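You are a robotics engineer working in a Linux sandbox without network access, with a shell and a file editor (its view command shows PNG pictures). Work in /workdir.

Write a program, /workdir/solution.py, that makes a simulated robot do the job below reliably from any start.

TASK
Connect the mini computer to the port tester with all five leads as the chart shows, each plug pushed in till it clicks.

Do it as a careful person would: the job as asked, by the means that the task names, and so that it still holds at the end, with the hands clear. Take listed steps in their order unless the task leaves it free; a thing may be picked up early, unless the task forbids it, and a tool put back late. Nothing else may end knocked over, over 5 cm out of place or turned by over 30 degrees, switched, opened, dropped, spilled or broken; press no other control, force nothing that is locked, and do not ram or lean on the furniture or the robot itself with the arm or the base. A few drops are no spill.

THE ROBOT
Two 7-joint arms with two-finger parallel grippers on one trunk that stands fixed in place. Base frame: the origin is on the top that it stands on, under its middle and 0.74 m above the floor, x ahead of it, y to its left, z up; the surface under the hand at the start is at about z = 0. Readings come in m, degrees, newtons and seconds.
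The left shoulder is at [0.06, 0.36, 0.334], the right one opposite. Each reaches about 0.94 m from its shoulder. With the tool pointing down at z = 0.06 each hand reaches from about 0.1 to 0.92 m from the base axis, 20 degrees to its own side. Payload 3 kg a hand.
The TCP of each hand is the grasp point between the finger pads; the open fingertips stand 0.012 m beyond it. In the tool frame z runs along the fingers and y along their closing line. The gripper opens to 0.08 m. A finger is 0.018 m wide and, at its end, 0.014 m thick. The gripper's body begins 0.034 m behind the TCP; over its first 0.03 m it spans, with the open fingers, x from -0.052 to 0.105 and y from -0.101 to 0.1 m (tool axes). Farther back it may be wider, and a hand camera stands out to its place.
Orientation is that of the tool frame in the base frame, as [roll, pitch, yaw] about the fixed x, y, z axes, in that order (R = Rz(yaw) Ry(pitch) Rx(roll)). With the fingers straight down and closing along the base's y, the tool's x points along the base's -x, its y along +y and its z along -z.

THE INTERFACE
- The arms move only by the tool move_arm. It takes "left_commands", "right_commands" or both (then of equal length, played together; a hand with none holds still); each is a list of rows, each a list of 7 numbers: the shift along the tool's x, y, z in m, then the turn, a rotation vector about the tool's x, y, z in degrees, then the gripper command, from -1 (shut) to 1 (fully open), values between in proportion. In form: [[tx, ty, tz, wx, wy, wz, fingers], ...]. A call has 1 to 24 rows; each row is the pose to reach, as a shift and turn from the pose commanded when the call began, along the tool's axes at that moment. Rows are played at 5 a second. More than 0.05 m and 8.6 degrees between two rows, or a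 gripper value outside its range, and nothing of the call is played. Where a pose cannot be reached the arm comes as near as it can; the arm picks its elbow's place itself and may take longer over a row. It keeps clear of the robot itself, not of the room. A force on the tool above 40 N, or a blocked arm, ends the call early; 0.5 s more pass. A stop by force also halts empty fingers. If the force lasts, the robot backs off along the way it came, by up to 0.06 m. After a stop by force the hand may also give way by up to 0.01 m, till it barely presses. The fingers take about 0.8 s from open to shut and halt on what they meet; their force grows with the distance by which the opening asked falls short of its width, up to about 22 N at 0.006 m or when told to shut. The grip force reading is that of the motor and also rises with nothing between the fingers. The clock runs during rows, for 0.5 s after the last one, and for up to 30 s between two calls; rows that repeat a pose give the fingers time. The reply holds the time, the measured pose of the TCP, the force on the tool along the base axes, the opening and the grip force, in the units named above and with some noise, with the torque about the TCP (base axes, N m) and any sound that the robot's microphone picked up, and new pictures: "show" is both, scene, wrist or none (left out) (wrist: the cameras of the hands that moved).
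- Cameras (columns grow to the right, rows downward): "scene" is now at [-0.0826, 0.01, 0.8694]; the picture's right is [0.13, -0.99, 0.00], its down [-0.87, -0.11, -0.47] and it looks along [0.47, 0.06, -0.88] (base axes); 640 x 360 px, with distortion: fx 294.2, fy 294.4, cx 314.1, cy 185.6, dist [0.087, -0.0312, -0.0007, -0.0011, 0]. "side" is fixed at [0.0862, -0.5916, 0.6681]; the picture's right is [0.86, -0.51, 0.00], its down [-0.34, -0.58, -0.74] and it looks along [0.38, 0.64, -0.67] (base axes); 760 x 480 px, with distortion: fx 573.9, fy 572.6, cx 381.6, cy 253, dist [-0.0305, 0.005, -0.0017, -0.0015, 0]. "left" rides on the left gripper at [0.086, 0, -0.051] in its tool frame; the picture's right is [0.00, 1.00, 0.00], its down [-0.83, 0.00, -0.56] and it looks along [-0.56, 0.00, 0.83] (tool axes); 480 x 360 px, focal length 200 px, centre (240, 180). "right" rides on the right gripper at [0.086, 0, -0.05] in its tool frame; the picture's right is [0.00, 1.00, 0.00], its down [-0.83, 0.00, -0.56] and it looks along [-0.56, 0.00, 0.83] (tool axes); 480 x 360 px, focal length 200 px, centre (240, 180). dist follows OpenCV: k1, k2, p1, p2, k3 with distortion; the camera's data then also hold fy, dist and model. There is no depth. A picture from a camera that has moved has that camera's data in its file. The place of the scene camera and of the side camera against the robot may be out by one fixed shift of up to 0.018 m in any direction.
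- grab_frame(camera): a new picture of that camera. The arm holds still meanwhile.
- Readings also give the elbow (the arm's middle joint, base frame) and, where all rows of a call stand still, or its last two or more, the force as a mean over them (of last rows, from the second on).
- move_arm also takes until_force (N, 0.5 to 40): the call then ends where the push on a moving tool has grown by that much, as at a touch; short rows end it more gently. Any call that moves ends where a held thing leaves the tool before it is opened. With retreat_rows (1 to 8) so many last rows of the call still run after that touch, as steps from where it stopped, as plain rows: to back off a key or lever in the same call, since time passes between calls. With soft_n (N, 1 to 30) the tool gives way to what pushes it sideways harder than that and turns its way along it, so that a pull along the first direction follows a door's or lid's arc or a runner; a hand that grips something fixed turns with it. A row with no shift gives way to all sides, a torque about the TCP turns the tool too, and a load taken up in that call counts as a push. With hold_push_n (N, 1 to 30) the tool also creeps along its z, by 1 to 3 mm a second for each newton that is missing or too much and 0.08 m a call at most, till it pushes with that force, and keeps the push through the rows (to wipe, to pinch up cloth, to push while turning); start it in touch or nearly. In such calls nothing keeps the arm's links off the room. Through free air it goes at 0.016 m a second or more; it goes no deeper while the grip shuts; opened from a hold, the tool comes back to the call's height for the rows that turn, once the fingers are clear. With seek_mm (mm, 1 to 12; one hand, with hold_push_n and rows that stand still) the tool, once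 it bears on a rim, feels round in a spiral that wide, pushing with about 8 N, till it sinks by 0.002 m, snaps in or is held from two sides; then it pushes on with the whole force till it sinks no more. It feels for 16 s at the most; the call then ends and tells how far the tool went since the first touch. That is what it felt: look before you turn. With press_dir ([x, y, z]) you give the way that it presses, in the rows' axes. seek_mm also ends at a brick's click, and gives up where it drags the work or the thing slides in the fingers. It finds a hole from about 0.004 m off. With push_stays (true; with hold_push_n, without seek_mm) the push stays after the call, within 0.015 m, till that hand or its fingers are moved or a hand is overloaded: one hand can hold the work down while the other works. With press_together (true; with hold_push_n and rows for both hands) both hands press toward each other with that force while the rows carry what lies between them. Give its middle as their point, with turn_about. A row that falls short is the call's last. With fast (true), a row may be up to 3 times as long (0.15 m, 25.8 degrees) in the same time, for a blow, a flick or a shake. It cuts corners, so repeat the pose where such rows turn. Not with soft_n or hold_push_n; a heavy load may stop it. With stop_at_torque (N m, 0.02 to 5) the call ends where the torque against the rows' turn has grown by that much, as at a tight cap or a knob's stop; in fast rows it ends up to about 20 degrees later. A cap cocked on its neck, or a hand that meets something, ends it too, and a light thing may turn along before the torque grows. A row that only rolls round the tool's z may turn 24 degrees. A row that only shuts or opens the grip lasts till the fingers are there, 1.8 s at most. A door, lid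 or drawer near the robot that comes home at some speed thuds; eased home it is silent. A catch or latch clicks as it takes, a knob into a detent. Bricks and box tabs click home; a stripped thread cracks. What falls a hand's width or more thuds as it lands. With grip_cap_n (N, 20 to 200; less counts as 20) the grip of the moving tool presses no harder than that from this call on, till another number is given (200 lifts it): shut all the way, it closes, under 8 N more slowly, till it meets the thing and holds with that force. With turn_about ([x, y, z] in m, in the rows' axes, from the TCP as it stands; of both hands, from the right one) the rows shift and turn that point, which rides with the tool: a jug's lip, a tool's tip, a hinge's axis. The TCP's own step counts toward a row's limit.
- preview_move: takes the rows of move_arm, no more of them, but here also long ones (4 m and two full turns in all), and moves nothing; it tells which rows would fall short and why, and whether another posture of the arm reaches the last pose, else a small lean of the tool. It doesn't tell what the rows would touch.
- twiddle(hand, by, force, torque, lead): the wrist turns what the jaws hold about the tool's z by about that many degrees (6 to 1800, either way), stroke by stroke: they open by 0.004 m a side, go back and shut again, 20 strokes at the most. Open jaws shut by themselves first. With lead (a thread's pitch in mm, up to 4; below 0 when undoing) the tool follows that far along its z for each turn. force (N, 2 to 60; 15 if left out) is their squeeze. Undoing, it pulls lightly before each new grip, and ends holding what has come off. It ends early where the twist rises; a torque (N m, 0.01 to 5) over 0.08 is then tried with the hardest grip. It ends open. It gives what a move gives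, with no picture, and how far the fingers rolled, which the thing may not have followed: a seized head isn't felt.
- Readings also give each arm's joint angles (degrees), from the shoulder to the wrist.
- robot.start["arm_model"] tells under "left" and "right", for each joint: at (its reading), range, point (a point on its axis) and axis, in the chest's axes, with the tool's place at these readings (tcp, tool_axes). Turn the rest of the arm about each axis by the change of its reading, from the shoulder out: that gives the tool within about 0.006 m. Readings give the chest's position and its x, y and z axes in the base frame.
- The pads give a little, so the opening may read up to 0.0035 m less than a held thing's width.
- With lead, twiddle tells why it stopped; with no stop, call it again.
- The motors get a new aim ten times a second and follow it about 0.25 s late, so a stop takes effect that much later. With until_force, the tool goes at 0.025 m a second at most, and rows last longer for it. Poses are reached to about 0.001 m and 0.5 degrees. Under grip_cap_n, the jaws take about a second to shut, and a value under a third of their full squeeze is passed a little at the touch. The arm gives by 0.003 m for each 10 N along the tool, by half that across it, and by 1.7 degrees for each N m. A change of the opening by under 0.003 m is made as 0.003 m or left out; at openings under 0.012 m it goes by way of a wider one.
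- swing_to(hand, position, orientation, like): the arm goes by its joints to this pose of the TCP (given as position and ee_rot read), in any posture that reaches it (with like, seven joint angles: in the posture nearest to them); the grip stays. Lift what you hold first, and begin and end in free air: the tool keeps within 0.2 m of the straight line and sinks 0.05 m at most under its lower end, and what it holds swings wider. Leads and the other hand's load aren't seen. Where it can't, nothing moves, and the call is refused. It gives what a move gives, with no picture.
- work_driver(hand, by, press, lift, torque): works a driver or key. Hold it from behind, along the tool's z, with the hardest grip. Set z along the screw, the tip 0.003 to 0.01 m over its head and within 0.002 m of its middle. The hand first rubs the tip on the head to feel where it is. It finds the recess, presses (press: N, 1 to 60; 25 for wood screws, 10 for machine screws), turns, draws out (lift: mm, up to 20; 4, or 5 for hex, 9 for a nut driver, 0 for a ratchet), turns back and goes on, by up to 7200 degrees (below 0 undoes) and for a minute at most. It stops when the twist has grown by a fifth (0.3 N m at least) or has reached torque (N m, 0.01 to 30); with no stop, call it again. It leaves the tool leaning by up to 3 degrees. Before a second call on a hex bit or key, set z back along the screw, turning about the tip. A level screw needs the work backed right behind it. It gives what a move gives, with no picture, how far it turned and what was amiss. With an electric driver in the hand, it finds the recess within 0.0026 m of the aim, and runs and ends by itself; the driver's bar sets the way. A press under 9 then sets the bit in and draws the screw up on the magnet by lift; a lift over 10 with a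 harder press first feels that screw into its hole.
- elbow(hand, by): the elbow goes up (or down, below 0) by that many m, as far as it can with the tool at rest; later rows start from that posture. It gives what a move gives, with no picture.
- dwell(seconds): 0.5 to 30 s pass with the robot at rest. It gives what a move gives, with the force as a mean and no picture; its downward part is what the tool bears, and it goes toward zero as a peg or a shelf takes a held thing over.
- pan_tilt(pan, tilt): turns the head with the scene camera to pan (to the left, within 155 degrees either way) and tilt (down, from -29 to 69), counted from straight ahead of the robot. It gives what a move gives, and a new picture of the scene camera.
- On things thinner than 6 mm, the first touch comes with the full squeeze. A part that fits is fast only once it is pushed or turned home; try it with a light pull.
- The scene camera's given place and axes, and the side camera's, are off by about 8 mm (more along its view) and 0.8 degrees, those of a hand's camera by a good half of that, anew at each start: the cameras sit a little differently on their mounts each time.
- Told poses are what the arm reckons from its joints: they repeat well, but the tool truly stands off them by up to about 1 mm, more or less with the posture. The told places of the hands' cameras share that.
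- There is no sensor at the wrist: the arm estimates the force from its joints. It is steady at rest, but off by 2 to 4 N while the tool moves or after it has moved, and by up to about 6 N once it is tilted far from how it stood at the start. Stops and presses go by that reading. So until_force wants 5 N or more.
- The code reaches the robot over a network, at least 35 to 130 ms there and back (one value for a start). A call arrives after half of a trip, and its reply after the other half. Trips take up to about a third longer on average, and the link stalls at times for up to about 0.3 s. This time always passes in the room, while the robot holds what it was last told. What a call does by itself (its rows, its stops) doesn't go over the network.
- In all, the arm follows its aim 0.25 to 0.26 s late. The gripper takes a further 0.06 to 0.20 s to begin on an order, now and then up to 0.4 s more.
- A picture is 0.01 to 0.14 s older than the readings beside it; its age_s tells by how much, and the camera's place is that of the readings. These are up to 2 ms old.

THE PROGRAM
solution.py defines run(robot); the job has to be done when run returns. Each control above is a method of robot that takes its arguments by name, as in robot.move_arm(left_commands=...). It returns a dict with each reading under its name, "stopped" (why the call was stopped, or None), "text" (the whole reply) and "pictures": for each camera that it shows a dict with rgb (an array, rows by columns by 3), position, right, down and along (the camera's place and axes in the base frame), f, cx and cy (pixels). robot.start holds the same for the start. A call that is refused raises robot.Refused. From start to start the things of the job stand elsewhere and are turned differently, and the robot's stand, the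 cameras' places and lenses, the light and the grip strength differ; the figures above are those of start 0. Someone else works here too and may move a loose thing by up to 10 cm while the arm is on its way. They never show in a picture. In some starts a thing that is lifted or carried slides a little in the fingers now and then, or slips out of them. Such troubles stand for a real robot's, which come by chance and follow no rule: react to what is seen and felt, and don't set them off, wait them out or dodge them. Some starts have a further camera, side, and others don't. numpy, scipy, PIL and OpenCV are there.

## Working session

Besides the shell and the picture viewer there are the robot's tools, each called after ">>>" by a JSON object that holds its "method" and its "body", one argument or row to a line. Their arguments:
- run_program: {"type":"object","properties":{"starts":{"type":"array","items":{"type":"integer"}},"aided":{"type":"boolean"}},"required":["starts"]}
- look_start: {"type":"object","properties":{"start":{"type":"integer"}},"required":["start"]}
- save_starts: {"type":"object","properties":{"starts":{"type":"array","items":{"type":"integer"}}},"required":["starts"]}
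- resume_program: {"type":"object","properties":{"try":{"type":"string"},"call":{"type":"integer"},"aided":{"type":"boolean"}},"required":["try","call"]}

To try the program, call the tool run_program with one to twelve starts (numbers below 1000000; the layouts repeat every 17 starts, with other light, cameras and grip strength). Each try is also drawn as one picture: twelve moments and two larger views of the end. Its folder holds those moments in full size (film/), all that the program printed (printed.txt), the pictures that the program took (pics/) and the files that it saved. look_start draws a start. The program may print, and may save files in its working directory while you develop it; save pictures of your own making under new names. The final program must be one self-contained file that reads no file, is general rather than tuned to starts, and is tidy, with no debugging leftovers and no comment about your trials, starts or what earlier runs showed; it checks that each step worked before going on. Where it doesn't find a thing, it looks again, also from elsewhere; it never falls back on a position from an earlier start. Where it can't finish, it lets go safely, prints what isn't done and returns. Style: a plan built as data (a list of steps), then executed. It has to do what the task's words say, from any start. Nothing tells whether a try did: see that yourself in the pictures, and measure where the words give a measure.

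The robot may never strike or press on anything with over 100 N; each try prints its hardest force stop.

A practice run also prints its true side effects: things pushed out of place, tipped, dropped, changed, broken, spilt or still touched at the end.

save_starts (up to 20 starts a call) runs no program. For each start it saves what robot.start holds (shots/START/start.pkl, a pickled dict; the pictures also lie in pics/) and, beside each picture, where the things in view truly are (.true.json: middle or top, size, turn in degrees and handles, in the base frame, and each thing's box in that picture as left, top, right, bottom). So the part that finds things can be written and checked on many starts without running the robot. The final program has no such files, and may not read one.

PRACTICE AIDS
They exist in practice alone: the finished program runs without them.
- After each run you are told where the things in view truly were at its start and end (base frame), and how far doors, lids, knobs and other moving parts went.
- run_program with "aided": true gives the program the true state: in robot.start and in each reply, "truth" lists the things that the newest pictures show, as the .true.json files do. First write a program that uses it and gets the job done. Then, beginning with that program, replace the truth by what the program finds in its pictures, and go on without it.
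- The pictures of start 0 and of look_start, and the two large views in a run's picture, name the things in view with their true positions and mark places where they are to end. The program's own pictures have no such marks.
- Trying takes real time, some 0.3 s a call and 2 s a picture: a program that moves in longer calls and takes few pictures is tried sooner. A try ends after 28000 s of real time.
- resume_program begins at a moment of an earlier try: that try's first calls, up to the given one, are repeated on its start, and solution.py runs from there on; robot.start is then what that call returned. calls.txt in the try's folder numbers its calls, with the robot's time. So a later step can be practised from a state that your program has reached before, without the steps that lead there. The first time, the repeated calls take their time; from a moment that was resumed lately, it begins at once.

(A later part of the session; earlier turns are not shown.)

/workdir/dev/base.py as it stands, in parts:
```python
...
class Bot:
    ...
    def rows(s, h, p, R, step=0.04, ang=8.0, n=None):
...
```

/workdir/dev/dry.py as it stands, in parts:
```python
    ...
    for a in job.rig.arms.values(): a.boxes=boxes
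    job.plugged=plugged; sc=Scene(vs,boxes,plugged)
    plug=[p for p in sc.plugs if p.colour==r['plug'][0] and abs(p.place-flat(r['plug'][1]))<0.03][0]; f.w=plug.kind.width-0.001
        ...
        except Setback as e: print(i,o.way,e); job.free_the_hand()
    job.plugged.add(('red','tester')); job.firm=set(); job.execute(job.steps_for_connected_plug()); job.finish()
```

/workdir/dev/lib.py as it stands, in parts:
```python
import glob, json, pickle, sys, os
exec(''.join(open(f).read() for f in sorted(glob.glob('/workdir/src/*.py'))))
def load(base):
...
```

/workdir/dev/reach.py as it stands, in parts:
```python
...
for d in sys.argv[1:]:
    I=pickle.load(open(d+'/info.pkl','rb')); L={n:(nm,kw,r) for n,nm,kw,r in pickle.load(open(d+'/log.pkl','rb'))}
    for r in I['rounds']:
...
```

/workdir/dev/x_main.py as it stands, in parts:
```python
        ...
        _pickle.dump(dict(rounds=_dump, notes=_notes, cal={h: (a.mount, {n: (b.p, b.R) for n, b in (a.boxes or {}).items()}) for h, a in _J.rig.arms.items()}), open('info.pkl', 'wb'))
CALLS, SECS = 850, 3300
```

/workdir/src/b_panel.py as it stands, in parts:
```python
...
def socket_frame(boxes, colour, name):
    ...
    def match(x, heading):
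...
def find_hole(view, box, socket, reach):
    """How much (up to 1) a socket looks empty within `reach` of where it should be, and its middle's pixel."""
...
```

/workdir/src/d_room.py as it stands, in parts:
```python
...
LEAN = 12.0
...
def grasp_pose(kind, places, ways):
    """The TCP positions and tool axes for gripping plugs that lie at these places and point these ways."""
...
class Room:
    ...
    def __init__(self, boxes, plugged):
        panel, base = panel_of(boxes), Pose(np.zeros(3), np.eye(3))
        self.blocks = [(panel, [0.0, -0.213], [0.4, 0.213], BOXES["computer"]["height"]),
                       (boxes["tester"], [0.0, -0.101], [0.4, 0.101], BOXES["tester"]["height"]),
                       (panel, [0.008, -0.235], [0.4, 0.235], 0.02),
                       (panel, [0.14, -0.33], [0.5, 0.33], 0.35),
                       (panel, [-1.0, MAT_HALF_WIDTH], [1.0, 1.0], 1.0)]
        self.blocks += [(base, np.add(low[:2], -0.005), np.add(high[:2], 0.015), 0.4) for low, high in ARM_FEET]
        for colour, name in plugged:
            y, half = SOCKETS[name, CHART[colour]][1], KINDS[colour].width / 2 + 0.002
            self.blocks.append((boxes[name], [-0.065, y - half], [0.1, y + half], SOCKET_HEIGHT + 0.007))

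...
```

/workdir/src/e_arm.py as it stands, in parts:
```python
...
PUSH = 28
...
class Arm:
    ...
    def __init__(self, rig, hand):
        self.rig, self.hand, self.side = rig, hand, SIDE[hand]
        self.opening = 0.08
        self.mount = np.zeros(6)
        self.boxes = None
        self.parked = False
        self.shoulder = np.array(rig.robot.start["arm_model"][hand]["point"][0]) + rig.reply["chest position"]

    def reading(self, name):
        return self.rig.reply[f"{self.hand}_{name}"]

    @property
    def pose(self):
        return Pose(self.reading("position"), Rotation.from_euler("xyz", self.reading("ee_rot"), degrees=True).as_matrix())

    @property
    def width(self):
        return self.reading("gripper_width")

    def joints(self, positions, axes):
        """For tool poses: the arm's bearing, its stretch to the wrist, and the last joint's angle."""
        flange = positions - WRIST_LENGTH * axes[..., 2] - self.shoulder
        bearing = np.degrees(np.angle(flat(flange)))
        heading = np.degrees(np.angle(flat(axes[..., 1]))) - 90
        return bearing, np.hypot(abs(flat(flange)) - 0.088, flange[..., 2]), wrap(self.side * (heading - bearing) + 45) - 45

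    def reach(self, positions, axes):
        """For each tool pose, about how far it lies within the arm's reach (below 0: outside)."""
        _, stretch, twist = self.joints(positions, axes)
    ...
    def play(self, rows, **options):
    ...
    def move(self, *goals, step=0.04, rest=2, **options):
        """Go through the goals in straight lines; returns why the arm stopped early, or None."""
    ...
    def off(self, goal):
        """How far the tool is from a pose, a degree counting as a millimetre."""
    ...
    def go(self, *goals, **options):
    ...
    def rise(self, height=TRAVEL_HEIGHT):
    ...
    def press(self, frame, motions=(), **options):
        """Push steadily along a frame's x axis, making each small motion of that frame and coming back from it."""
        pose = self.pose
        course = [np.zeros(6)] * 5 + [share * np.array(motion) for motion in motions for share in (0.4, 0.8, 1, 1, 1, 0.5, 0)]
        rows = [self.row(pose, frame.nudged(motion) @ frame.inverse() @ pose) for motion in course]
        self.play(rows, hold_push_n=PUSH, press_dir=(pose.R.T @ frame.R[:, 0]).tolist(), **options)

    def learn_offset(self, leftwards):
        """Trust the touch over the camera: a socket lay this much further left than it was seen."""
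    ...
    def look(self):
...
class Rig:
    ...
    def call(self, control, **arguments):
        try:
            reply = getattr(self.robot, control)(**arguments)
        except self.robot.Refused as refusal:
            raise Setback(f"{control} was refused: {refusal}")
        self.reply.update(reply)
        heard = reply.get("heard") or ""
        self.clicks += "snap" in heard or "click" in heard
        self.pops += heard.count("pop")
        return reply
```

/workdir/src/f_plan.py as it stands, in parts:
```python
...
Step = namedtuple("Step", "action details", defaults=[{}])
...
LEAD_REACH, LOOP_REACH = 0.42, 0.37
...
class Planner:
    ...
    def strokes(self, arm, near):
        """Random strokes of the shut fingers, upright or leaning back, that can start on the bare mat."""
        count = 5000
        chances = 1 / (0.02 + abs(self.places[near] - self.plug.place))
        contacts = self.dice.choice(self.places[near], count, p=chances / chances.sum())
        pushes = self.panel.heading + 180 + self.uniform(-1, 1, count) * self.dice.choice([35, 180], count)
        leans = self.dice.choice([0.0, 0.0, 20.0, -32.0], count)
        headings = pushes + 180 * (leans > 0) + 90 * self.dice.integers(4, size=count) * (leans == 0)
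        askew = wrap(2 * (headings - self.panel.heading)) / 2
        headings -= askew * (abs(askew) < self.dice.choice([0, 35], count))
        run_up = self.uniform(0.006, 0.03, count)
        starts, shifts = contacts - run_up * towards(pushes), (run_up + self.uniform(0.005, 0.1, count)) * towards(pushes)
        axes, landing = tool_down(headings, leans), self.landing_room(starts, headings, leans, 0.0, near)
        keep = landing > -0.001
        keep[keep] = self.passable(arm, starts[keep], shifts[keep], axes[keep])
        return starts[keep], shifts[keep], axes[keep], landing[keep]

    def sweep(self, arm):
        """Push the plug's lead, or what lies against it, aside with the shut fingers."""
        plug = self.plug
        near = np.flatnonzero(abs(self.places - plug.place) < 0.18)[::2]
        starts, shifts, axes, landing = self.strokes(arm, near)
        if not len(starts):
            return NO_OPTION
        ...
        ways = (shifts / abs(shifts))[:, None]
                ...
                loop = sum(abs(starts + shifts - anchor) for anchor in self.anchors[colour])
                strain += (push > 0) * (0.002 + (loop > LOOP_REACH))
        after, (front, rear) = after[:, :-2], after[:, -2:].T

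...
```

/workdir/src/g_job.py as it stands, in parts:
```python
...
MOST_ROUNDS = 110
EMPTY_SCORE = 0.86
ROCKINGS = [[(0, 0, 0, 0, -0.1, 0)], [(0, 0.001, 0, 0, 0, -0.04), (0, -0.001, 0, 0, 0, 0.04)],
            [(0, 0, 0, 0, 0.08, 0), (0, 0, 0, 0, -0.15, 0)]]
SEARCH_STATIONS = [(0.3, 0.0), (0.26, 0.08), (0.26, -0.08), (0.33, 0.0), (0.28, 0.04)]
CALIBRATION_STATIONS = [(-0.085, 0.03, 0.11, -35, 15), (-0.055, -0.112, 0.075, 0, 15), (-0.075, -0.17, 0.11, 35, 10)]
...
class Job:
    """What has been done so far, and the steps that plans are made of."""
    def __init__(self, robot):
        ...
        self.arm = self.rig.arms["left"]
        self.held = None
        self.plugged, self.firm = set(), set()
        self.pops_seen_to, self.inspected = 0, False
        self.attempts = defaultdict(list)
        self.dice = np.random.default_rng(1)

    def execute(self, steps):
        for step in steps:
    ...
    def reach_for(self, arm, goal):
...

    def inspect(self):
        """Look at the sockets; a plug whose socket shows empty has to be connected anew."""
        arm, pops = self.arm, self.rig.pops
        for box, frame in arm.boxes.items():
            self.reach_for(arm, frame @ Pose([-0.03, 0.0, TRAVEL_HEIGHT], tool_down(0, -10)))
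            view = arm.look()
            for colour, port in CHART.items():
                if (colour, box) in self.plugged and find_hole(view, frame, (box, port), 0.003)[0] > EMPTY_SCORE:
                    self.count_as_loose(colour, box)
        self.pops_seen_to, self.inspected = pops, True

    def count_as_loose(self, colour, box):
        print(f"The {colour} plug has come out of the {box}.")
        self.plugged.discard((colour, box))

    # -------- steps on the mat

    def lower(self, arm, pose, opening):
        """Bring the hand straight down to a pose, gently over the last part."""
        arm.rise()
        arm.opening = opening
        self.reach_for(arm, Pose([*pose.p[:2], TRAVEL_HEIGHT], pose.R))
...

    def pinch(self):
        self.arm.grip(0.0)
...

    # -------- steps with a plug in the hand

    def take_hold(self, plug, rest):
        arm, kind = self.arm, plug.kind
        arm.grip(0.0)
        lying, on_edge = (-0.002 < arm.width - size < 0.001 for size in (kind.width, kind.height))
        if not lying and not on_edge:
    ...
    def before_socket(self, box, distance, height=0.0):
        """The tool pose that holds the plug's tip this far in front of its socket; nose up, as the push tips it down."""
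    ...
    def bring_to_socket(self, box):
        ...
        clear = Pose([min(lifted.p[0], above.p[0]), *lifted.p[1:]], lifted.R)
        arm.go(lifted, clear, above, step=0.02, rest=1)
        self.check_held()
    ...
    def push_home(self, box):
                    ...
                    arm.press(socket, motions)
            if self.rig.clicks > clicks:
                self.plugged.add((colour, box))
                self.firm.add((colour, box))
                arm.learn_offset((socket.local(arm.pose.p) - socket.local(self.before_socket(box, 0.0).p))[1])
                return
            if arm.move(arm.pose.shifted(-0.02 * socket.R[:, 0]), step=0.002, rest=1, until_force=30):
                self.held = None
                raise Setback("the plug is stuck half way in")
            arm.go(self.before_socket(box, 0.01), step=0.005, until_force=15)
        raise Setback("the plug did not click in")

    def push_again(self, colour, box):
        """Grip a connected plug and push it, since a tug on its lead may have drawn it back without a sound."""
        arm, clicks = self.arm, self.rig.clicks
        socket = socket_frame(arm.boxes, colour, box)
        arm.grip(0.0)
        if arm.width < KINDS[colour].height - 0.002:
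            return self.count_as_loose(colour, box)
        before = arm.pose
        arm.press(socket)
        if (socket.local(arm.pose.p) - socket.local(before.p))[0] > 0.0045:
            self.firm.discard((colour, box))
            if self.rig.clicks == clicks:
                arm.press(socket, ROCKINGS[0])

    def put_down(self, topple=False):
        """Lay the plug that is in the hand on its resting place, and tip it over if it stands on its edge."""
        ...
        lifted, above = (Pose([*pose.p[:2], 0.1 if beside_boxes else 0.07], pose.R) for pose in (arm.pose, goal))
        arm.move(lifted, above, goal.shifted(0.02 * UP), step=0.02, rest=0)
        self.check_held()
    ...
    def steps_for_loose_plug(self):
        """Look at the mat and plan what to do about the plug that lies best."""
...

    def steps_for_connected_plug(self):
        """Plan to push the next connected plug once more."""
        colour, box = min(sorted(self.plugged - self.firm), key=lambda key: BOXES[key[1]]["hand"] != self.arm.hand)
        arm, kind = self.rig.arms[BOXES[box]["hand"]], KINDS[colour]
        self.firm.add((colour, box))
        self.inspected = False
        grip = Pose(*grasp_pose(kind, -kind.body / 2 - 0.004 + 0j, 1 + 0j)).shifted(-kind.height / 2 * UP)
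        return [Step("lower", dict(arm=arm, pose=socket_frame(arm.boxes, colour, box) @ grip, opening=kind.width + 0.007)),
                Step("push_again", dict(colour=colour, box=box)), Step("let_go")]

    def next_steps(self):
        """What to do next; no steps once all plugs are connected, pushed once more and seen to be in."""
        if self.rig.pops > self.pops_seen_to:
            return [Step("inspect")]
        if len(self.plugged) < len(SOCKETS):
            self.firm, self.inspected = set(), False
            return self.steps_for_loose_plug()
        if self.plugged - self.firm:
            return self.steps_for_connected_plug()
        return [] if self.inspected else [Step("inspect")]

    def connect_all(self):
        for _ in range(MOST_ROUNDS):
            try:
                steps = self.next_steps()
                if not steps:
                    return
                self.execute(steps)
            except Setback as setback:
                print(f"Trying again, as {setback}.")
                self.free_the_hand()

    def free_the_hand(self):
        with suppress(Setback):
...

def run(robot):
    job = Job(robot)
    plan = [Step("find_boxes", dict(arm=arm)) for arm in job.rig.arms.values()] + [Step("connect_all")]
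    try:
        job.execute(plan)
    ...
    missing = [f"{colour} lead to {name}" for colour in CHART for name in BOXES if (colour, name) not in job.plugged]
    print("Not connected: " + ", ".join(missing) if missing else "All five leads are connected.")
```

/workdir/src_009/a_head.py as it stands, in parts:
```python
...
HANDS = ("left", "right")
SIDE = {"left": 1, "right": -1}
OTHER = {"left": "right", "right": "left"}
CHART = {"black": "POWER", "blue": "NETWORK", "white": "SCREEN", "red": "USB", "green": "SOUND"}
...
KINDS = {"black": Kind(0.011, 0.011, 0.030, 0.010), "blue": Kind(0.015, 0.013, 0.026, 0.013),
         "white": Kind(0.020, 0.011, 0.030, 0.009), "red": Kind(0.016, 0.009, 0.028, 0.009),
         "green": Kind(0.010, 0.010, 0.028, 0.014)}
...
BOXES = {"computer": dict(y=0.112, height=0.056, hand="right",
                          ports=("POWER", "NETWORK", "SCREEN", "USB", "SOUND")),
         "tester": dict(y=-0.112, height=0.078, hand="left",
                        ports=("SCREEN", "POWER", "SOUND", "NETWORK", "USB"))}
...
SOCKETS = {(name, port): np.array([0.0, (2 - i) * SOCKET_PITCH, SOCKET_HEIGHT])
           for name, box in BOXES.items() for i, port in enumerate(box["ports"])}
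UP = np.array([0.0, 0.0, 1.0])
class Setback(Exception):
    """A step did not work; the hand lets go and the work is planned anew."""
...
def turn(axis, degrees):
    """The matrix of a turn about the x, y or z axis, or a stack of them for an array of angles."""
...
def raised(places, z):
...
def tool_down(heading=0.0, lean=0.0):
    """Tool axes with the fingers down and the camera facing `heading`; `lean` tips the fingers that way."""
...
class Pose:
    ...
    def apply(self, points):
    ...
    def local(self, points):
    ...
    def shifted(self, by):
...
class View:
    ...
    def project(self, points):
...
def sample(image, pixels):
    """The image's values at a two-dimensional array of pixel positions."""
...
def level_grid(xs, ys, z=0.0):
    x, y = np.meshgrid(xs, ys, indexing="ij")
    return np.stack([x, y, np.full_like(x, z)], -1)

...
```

```bash
cd /workdir && python - <<'E'
def edit(path, *pairs):
    s=open(path).read()
    for a,b in pairs:
        assert s.count(a)==1,(path,a[:60],s.count(a))
        s=s.replace(a,b)
    open(path,'w').write(s)
def between(path,a,b,new):
    s=open(path).read(); i=s.index(a); j=s.index(b,i); open(path,'w').write(s[:i]+new+s[j:])

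open('src/b_panel.py','a').write('''

def lid_picture(view, box, name, margin=0):
    """The fine detail on the front part of a box's lid as seen from straight above, at a millimetre a pixel."""
    grid = level_grid(np.arange(-3 - margin, 50 + margin), np.arange(-103 - margin, 104 + margin), 1000 * BOXES[name]["height"])
    grey = np.log(sample(view.rgb, view.project(box.apply(grid / 1000))).mean(2) + 8)
    return cv2.GaussianBlur(grey, (0, 0), 1) - cv2.GaussianBlur(grey, (0, 0), 4)


def box_motion(view, box, name, lid):
    """How a box has moved in its own frame, judged by an earlier picture of its lid; None if it has not."""
    margin, found = 45, []
    for twist in np.arange(-20, 20.1, 0.5):
        turned = Pose(np.zeros(3), turn("z", twist))
        _, score, _, (col, row) = cv2.minMaxLoc(cv2.matchTemplate(lid_picture(view, box @ turned, name, margin), lid, cv2.TM_CCOEFF_NORMED))
        found.append((score, Pose(turned.apply([row - margin, col - margin, 0]) / 1000, turned.R)))
    score, motion = max(found, key=lambda match: match[0])
    return motion if score > 0.55 and (np.linalg.norm(motion.p) > 0.0018 or abs(motion.heading) > 1.2) else None
''')
edit('src/a_head.py',('np.full_like(x, z)], -1)','np.full(x.shape, z)], -1)'))

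edit('src/d_room.py',('''        self.blocks = [(panel, [0.0, -0.213], [0.4, 0.213], BOXES["computer"]["height"]),
                       (boxes["tester"], [0.0, -0.101], [0.4, 0.101], BOXES["tester"]["height"]),
                       (panel, [0.008, -0.235], [0.4, 0.235], 0.02),
''','''        self.blocks = [(boxes["computer"], [0.0, -0.13], [0.4, 0.101], BOXES["computer"]["height"]),
                       (boxes["tester"], [0.0, -0.101], [0.4, 0.101], BOXES["tester"]["height"]),
                       (panel, [0.008, -0.235], [0.4, 0.235], 0.02),
'''),('np.add(high[:2], 0.015), 0.4)','np.add(high[:2], [0.033, 0.005]), 0.4)'))

edit('src/e_arm.py',
 ('''        self.boxes = None
''','''        self.boxes, self.lids = None, {}
'''),
 ('''        self.play(rows, hold_push_n=PUSH, press_dir=(pose.R.T @ frame.R[:, 0]).tolist(), **options)
''','''        direction = (pose.R.T @ frame.R[:, 0]).tolist()
        self.play(rows, hold_push_n=PUSH, press_dir=direction, **options)
        if self.force @ frame.R[:, 0] < -PUSH / 3:
            self.play(rows[:5], hold_push_n=3, press_dir=direction)
'''),
 ('''making each small motion of that frame and coming back from it."""''','''rocking the hand by each small motion of that frame, and ease off."""'''),
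 ('''    def joints(self''','''    @property
    def force(self):
        return np.array(self.reading("contact_force"))

    def joints(self'''),
 ('''self.clicks += "snap" in heard or "click" in heard''','''self.clicks += heard.count("snap") + heard.count("click")'''))

edit('src/f_plan.py',
 ('''        chances = 1 / (0.02 + abs(self.places[near] - self.plug.place))
''','''        distances = abs(self.places[near] - self.plug.place)
        chances = (distances < 0.17) / (0.02 + distances)
'''),
 ('''near = np.flatnonzero(abs(self.places - plug.place) < 0.18)[::2]''','''near = np.flatnonzero(abs(self.places - plug.place) < 0.28)[::2]'''),
 ('''strain += (push > 0) * (0.002 + (loop > LOOP_REACH))''','''strain += (push > 0) * (0.003 + (loop > LOOP_REACH))'''))

G='src/g_job.py'
edit(G,('''        self.held = None
        self.plugged, self.firm = set(), set()
        self.pops_seen_to, self.inspected = 0, False
''','''        self.gripping, self.held = False, None
        self.plugged, self.to_push = [], []
'''),
('''    def execute(self''','''    @property
    def complete(self):
        return len(self.plugged) == len(SOCKETS)

    @property
    def unclicked(self):
        """By what was heard, some plug that counts as connected is not clicked in."""
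        return len(self.plugged) > self.rig.clicks - self.rig.pops

    def execute(self'''),
('''ROCKINGS = [[(0, 0, 0, 0, -0.1, 0)], [(0, 0.001, 0, 0, 0, -0.04), (0, -0.001, 0, 0, 0, 0.04)],
            [(0, 0, 0, 0, 0.08, 0), (0, 0, 0, 0, -0.15, 0)]]
''','''ROCKINGS = [[(0, 0, 0, 0, -0.12, 0)], [(0, 0, 0, 0, 0.17, 0)],
            [(0, 0.001, 0, 0, 0, -0.04), (0, -0.001, 0, 0, 0, 0.04)], [(0, 0, 0, 0, -0.22, 0)]]
'''),
('''        arm, kind = self.arm, plug.kind
        arm.grip(0.0)
''','''        arm, kind = self.arm, plug.kind
        self.shut_fingers()
'''),
('''arm.go(lifted, clear, above, step=0.02, rest=1)''','''arm.go(lifted, clear, above, step=0.02, rest=0, until_force=10)'''),
('''arm.move(lifted, above, goal.shifted(0.02 * UP), step=0.02, rest=0)''','''arm.move(lifted, above, goal.shifted(0.02 * UP), step=0.02, rest=0, until_force=10)'''),
('''    plan = [Step("find_boxes", dict(arm=arm)) for arm in job.rig.arms.values()] + [Step("connect_all")]
''','''    plan = [Step("find_boxes", dict(arm=job.rig.arms["left"])), Step("inspect"),
            Step("find_boxes", dict(arm=job.rig.arms["right"])), Step("inspect"),
            Step("connect_all")]
'''),
('''    print("Not connected: " + ", ".join(missing) if missing else "All five leads are connected.")''',
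 '''    missing += ["a plug that is in its socket but has not clicked"] * job.unclicked
    print("Not connected: " + ", ".join(missing) if missing else "All five leads are connected.")'''))

between(G,'    def inspect(','    # -------- steps on the mat','''    def inspect(self):
        """Look at each box: whether it has been pulled out of place, and whether a plug's socket shows empty."""
        arm = self.arm
        for box in BOXES:
            self.reach_for(arm, arm.boxes[box] @ Pose([-0.035, 0.0, 0.158], tool_down(0, LEAN)))
            view = arm.look()
            lid = arm.lids.setdefault(box, lid_picture(view, arm.boxes[box], box))
            motion = box_motion(view, arm.boxes[box], box, lid)
            if motion:
                print(f"The {box} has moved.")
                for each in self.rig.arms.values():
                    each.boxes[box] @= motion
            for colour, port in CHART.items():
                if (colour, box) in self.plugged and find_hole(view, arm.boxes[box], (box, port), 0.003)[0] > EMPTY_SCORE:
                    self.count_as_loose(colour, box)

    def count_as_loose(self, colour, box):
        print(f"The {colour} plug has come out of the {box}.")
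        self.plugged.remove((colour, box))

''')
between(G,'    def pinch(','    # -------- steps with a plug','''    def shut_fingers(self):
        self.gripping = True
        self.arm.grip(0.0)

    def pinch(self):
        self.shut_fingers()
        if self.arm.width < 0.001:
            raise Setback("the fingers missed the cable")
        self.arm.go(self.arm.pose.shifted(0.01 * UP), rest=0)

    def drag(self, shift):
        """Move along the mat and a little back, as a taut cable would cling to the fingers."""
        arm = self.arm
        resisted = arm.move(arm.pose.shifted(raised(shift, 0.0)), step=0.008, rest=0, until_force=7)
        arm.move(arm.pose.shifted(raised(shift / abs(shift), 0.0) * (-0.03 if resisted else -0.005)), step=0.005, rest=0, until_force=15)
        if resisted:
            raise Setback("the lead resists")

    def let_go(self, spare=0.007):
        """Open the fingers a little and lift the hand; if a cable comes up with it, give way to it and open wider."""
        arm = self.arm
        if self.gripping:
            arm.grip(max(arm.width + spare, 0.014))
        self.gripping, self.held, low = False, None, arm.pose
        for opening in (0.03, 0.05, 0.07) * (low.p[2] < 0.09):
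            calm = arm.force
            arm.move(Pose([*arm.pose.p[:2], 0.1], low.R), step=0.008, rest=0, until_force=6)
            pull = arm.force - calm
            if arm.pose.p[2] > 0.095 and np.linalg.norm(pull) < 5:
                break
            arm.move(Pose([*(arm.pose.p + 0.03 * pull / np.linalg.norm(pull))[:2], low.p[2] + 0.012], low.R), step=0.005, until_force=15)
            arm.grip(opening)
        arm.rise()

''')
between(G,'            if self.rig.clicks > clicks:\n                self.plugged.add','    def put_down(','''            if self.rig.clicks > clicks:
                self.to_push = list(self.plugged)
                self.plugged.append((colour, box))
                arm.learn_offset((socket.local(arm.pose.p) - socket.local(self.before_socket(box, 0.0).p))[1])
                return
            if arm.move(self.before_socket(box, 0.01), step=0.002, until_force=28):
                self.plugged.append((colour, box))
                self.to_push, self.held = list(self.plugged), None
                raise Setback("the plug is stuck half way in")
        raise Setback("the plug did not click in")

    def push_again(self, colour, box):
        """Grip a connected plug and push it, since a tug on its lead may have drawn it back without a sound."""
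        arm, socket = self.arm, socket_frame(self.arm.boxes, colour, box)
        self.shut_fingers()
        if arm.width < KINDS[colour].height - 0.002:
            return self.count_as_loose(colour, box)
        before = arm.pose
        arm.press(socket)
        for motions in ROCKINGS[:2]:
            if self.unclicked:
                arm.press(socket, motions)
        if (socket.local(arm.pose.p) - socket.local(before.p))[0] > 0.0045:
            self.to_push.append((colour, box))

''')
between(G,'    def steps_for_connected_plug(','    def free_the_hand(','''    def steps_for_connected_plug(self):
        """Plan to push a connected plug once more, the newest first and with the hand that is at work."""
        colour, box = min(reversed(self.to_push), key=lambda key: BOXES[key[1]]["hand"] != self.arm.hand)
        self.to_push.remove((colour, box))
        arm, kind = self.rig.arms[BOXES[box]["hand"]], KINDS[colour]
        grip = Pose(*grasp_pose(kind, -kind.body / 2 - 0.004 + 0j, 1 + 0j)).shifted(-kind.height / 2 * UP)
        return [Step("lower", dict(arm=arm, pose=socket_frame(arm.boxes, colour, box) @ grip, opening=kind.width + 0.007)),
                Step("push_again", dict(colour=colour, box=box)), Step("let_go")]

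    def connect_all(self):
        """Connect one plug after another, push each once more, and look at the boxes after trouble and at the end."""
        for _ in range(MOST_ROUNDS):
            self.to_push = [key for key in self.to_push if key in self.plugged]
            if self.complete and not self.to_push:
                return
            pops, smooth = self.rig.pops, False
            try:
                pushing = self.to_push and (self.complete or self.unclicked)
                self.execute(self.steps_for_connected_plug() if pushing else self.steps_for_loose_plug())
                smooth = True
            except Setback as setback:
                print(f"Trying again, as {setback}.")
                self.free_the_hand()
            if self.rig.pops > pops:
                self.to_push = list(self.plugged)
            if not smooth or self.rig.pops > pops or self.complete and not self.to_push:
                with suppress(Setback):
                    self.inspect()

''')
edit('dev/dry.py',("job.plugged.add(('red','tester')); job.firm=set();","job.plugged.append(('red','tester')); job.to_push=list(job.plugged);"),("job.plugged=plugged;","job.plugged=list(plugged);"))
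s=open('dev/x_main.py').read()
s=s.replace("def run(robot):\n    global _W",'''_motion = box_motion
def box_motion(view, box, name, lid):
    m = _motion(view, box, name, lid)
    sc = cv2.matchTemplate(lid_picture(view, box @ m if m else box, name, 2), lid, cv2.TM_CCOEFF_NORMED).max()
    print('  look c%d %s lid %.2f' % (_W._n, name[0], sc), m and ((m.p * 1000).round(1), round(m.heading, 1)), ' '.join('%.2f' % find_hole(view, box @ m if m else box, (name, p), 0.003)[0] for p in CHART.values()))
    return m
def run(robot):
    global _W''').replace('CALLS, SECS = 850, 3300','CALLS, SECS = 900, 3600')
open('dev/x_main.py','w').write(s)
# resume helper: restores the state of an earlier try
open('dev/x_res.py','w').write(s+'''
def restore(robot, cal, plugged, hand):
    robot.start["arm_model"] = {h: dict(point=[[0.06, 0.36 * SIDE[h], 0.0]]) for h in HANDS}
    robot.start.setdefault("chest position", [0, 0, 0.334])
    job = Job(robot); job.plugged = list(plugged); job.rig.clicks = len(plugged)
    for h, (mount, boxes) in cal.items():
        job.rig.arms[h].mount = np.array(mount); job.rig.arms[h].boxes = {n: Pose(p, np.array(R)) for n, (p, R) in boxes.items()}
    job.arm = job.rig.arms[hand]; job.rig.arms[OTHER[hand]].parked = True
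    return job
''')
E
cat > dev/mkres.py <<'E'
# usage: mkres.py RUN body.py  -> solution.py with CAL of RUN and the body's _run
import sys,pickle,glob,numpy as np
cal=pickle.load(open(sys.argv[1]+'/info.pkl','rb'))['cal']
cal={h:(m.tolist(),{n:(p.tolist(),R.tolist()) for n,(p,R) in b.items()}) for h,(m,b) in cal.items()}
res=open('/workdir/dev/x_res.py').read(); res=res[res.index('def restore('):]
src=''.join(open(f).read() for f in sorted(glob.glob('/workdir/src/*.py'))+['/workdir/dev/watch.py','/workdir/dev/x_main.py'])
open('/workdir/solution.py','w').write(src+res+'\nCAL = %r\n'%cal+open(sys.argv[2]).read())
E
python dev/dry.py 2>&1 | tail -3
cat > dev/b1.py <<'E'
def _run(robot):
    job = restore(robot, CAL, [('white','computer'),('green','tester'),('black','computer'),('blue','computer'),('blue','tester'),('red','computer'),('black','tester')], 'right')
    arm = job.arm; arm.opening = 0.0
    arm.move(arm.pose.shifted([-0.088, 0.034, 0]), step=0.008, rest=0, until_force=8)
    job.let_go()
    job.inspect()
    # push again with ease
    job.to_push = [('blue','computer')]; job.execute(job.steps_for_connected_plug())
    # drag the computer by a plug
    job.to_push = [('black','computer')]; st = job.steps_for_connected_plug(); job.execute(st[:1]); job.shut_fingers()
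    arm.move(arm.pose.shifted([-0.02, 0.012, 0]), step=0.002); job.let_go()
    job.inspect()
    job.to_push = [('black','computer'), ('white','computer')]
    while job.to_push:
        try: job.execute(job.steps_for_connected_plug())
        except Setback as e: print(e); job.free_the_hand()
        job.inspect()
        if _W._n > 110: break
E
python dev/mkres.py runs/012_start69 dev/b1.py && python -m py_compile solution.py
```

```text
  File "<string>", line 1042, in execute
  File "<string>", line 1170, in let_go
TypeError: can't multiply sequence by non-int of type 'numpy.bool'
```

>>> {"method": "resume_program", "body": {
  "try": "012_start69",
  "call": 418,
  "aided": true
}}

```text
start 69: the program crashed; ended at 771 s after 1 calls; force stops 0; side effects: test network lead is still touched; test screen lead is still touched; test sound lead is still touched; picture: runs/013_start69/film.png
truly, at the start (base frame, m): black lead middle [0.28, -0.074, 0.002]; black plug middle [0.275, 0.177, 0.006], turned 1.0 degrees; black plug middle [0.283, -0.326, 0.006], turned -179.0 degrees; blue lead middle [0.223, -0.111, 0.003]; blue plug middle [0.233, 0.148, 0.007], turned -2.0 degrees; blue plug middle [0.183, -0.369, 0.007], turned 174.0 degrees; white lead middle [0.357, -0.001, 0.002]; white plug middle [0.382, 0.262, 0.006], turned -6.0 degrees; white plug middle [0.33, -0.263, 0.006], turned 174.0 degrees; red lead middle [0.204, -0.093, 0.002]; red plug middle [0.154, 0.153, 0.005], turned 7.0 degrees; red plug middle [0.246, -0.339, 0.005], turned -176.0 degrees; green lead middle [0.328, 0.069, 0.002]; green plug middle [0.353, 0.328, 0.005], turned -6.0 degrees; green plug middle [0.3, -0.191, 0.005], turned 174.0 degrees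; wiring chart middle [0.603, -0.017, 0.158], turned -90.0 degrees
truly, at the end (base frame, m): black lead middle [0.253, 0.058, 0.016]; black plug middle [0.373, 0.182, 0.03], turned -90.0 degrees; black plug middle [0.377, -0.076, 0.03], turned -90.0 degrees; blue lead middle [0.261, 0.019, 0.018]; blue plug middle [0.375, 0.145, 0.03], turned -84.0 degrees; blue plug middle [0.38, -0.148, 0.03], turned -91.0 degrees; white lead middle [0.24, 0.03, 0.015]; white plug middle [0.373, 0.11, 0.029], turned -90.0 degrees; white plug middle [0.352, -0.054, 0.012], turned -107.0 degrees; red lead middle [0.24, -0.101, 0.006]; red plug middle [0.364, 0.083, 0.005], turned -66.0 degrees; red plug middle [0.248, -0.341, 0.005], turned -170.0 degrees; green lead middle [0.244, 0.064, 0.01]; green plug middle [0.29, 0.29, 0.005], turned -37.0 degrees; green plug middle [0.378, -0.111, 0.03], turned -92.0 degrees; mini computer middle [0.439, 0.11, 0.028], turned -90.0 degrees
real 17 s {'move_arm': (1, 17)}
Traceback (most recent call last):
  File "solution.py", line 1408, in run
    try: _run(_W)
         ~~~~^^^^
  File "solution.py", line 1428, in _run
    job.let_go()
    ~~~~~~~~~~^^
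  File "solution.py", line 1170, in let_go
    for opening in (0.03, 0.05, 0.07) * (low.p[2] < 0.09):
                   ~~~~~~~~~~~~~~~~~~~^~~~~~~~~~~~~~~~~~~
TypeError: can't multiply sequence by non-int of type 'numpy.bool'
```

```bash
cd /workdir && ls && wc -l src/*.py dev/*.py && cat mk.sh
```

```text
__pycache__
dev
mk.sh
pics
runs
shots
solution.py
src
src_009
start0
v
   164 src/a_head.py
   119 src/b_panel.py
   211 src/c_leads.py
    58 src/d_room.py
   171 src/e_arm.py
   280 src/f_plan.py
   340 src/g_job.py
    18 dev/b1.py
    87 dev/ba0.py
    39 dev/base.py
     5 dev/crop.py
    29 dev/dry.py
    13 dev/jump.py
     9 dev/lay.py
     8 dev/lg.py
    14 dev/lib.py
     7 dev/mkres.py
    12 dev/mos.py
     4 dev/pv.py
     8 dev/rd.py
    16 dev/reach.py
    26 dev/st.py
    13 dev/t1.py
    10 dev/t10.py
    27 dev/t11.py
    32 dev/t12.py
    33 dev/t13.py
    16 dev/t14.py
    16 dev/t15.py
    16 dev/t16.py
    14 dev/t2.py
    28 dev/t3.py
    39 dev/t4.py
    11 dev/t5.py
    27 dev/t6.py
     9 dev/t7.py
    30 dev/t8.py
    17 dev/t9.py
    11 dev/tr.py
    18 dev/util.py
    24 dev/watch.py
    65 dev/x_hook.py
    20 dev/x_jam.py
    46 dev/x_main.py
    55 dev/x_res.py
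    50 dev/x_sab.py
    55 dev/x_slide.py
  2320 total
#!/bin/sh
cd /workdir; cat src/*.py dev/watch.py dev/${1:-x_main}.py > solution.py; python -m py_compile solution.py
```

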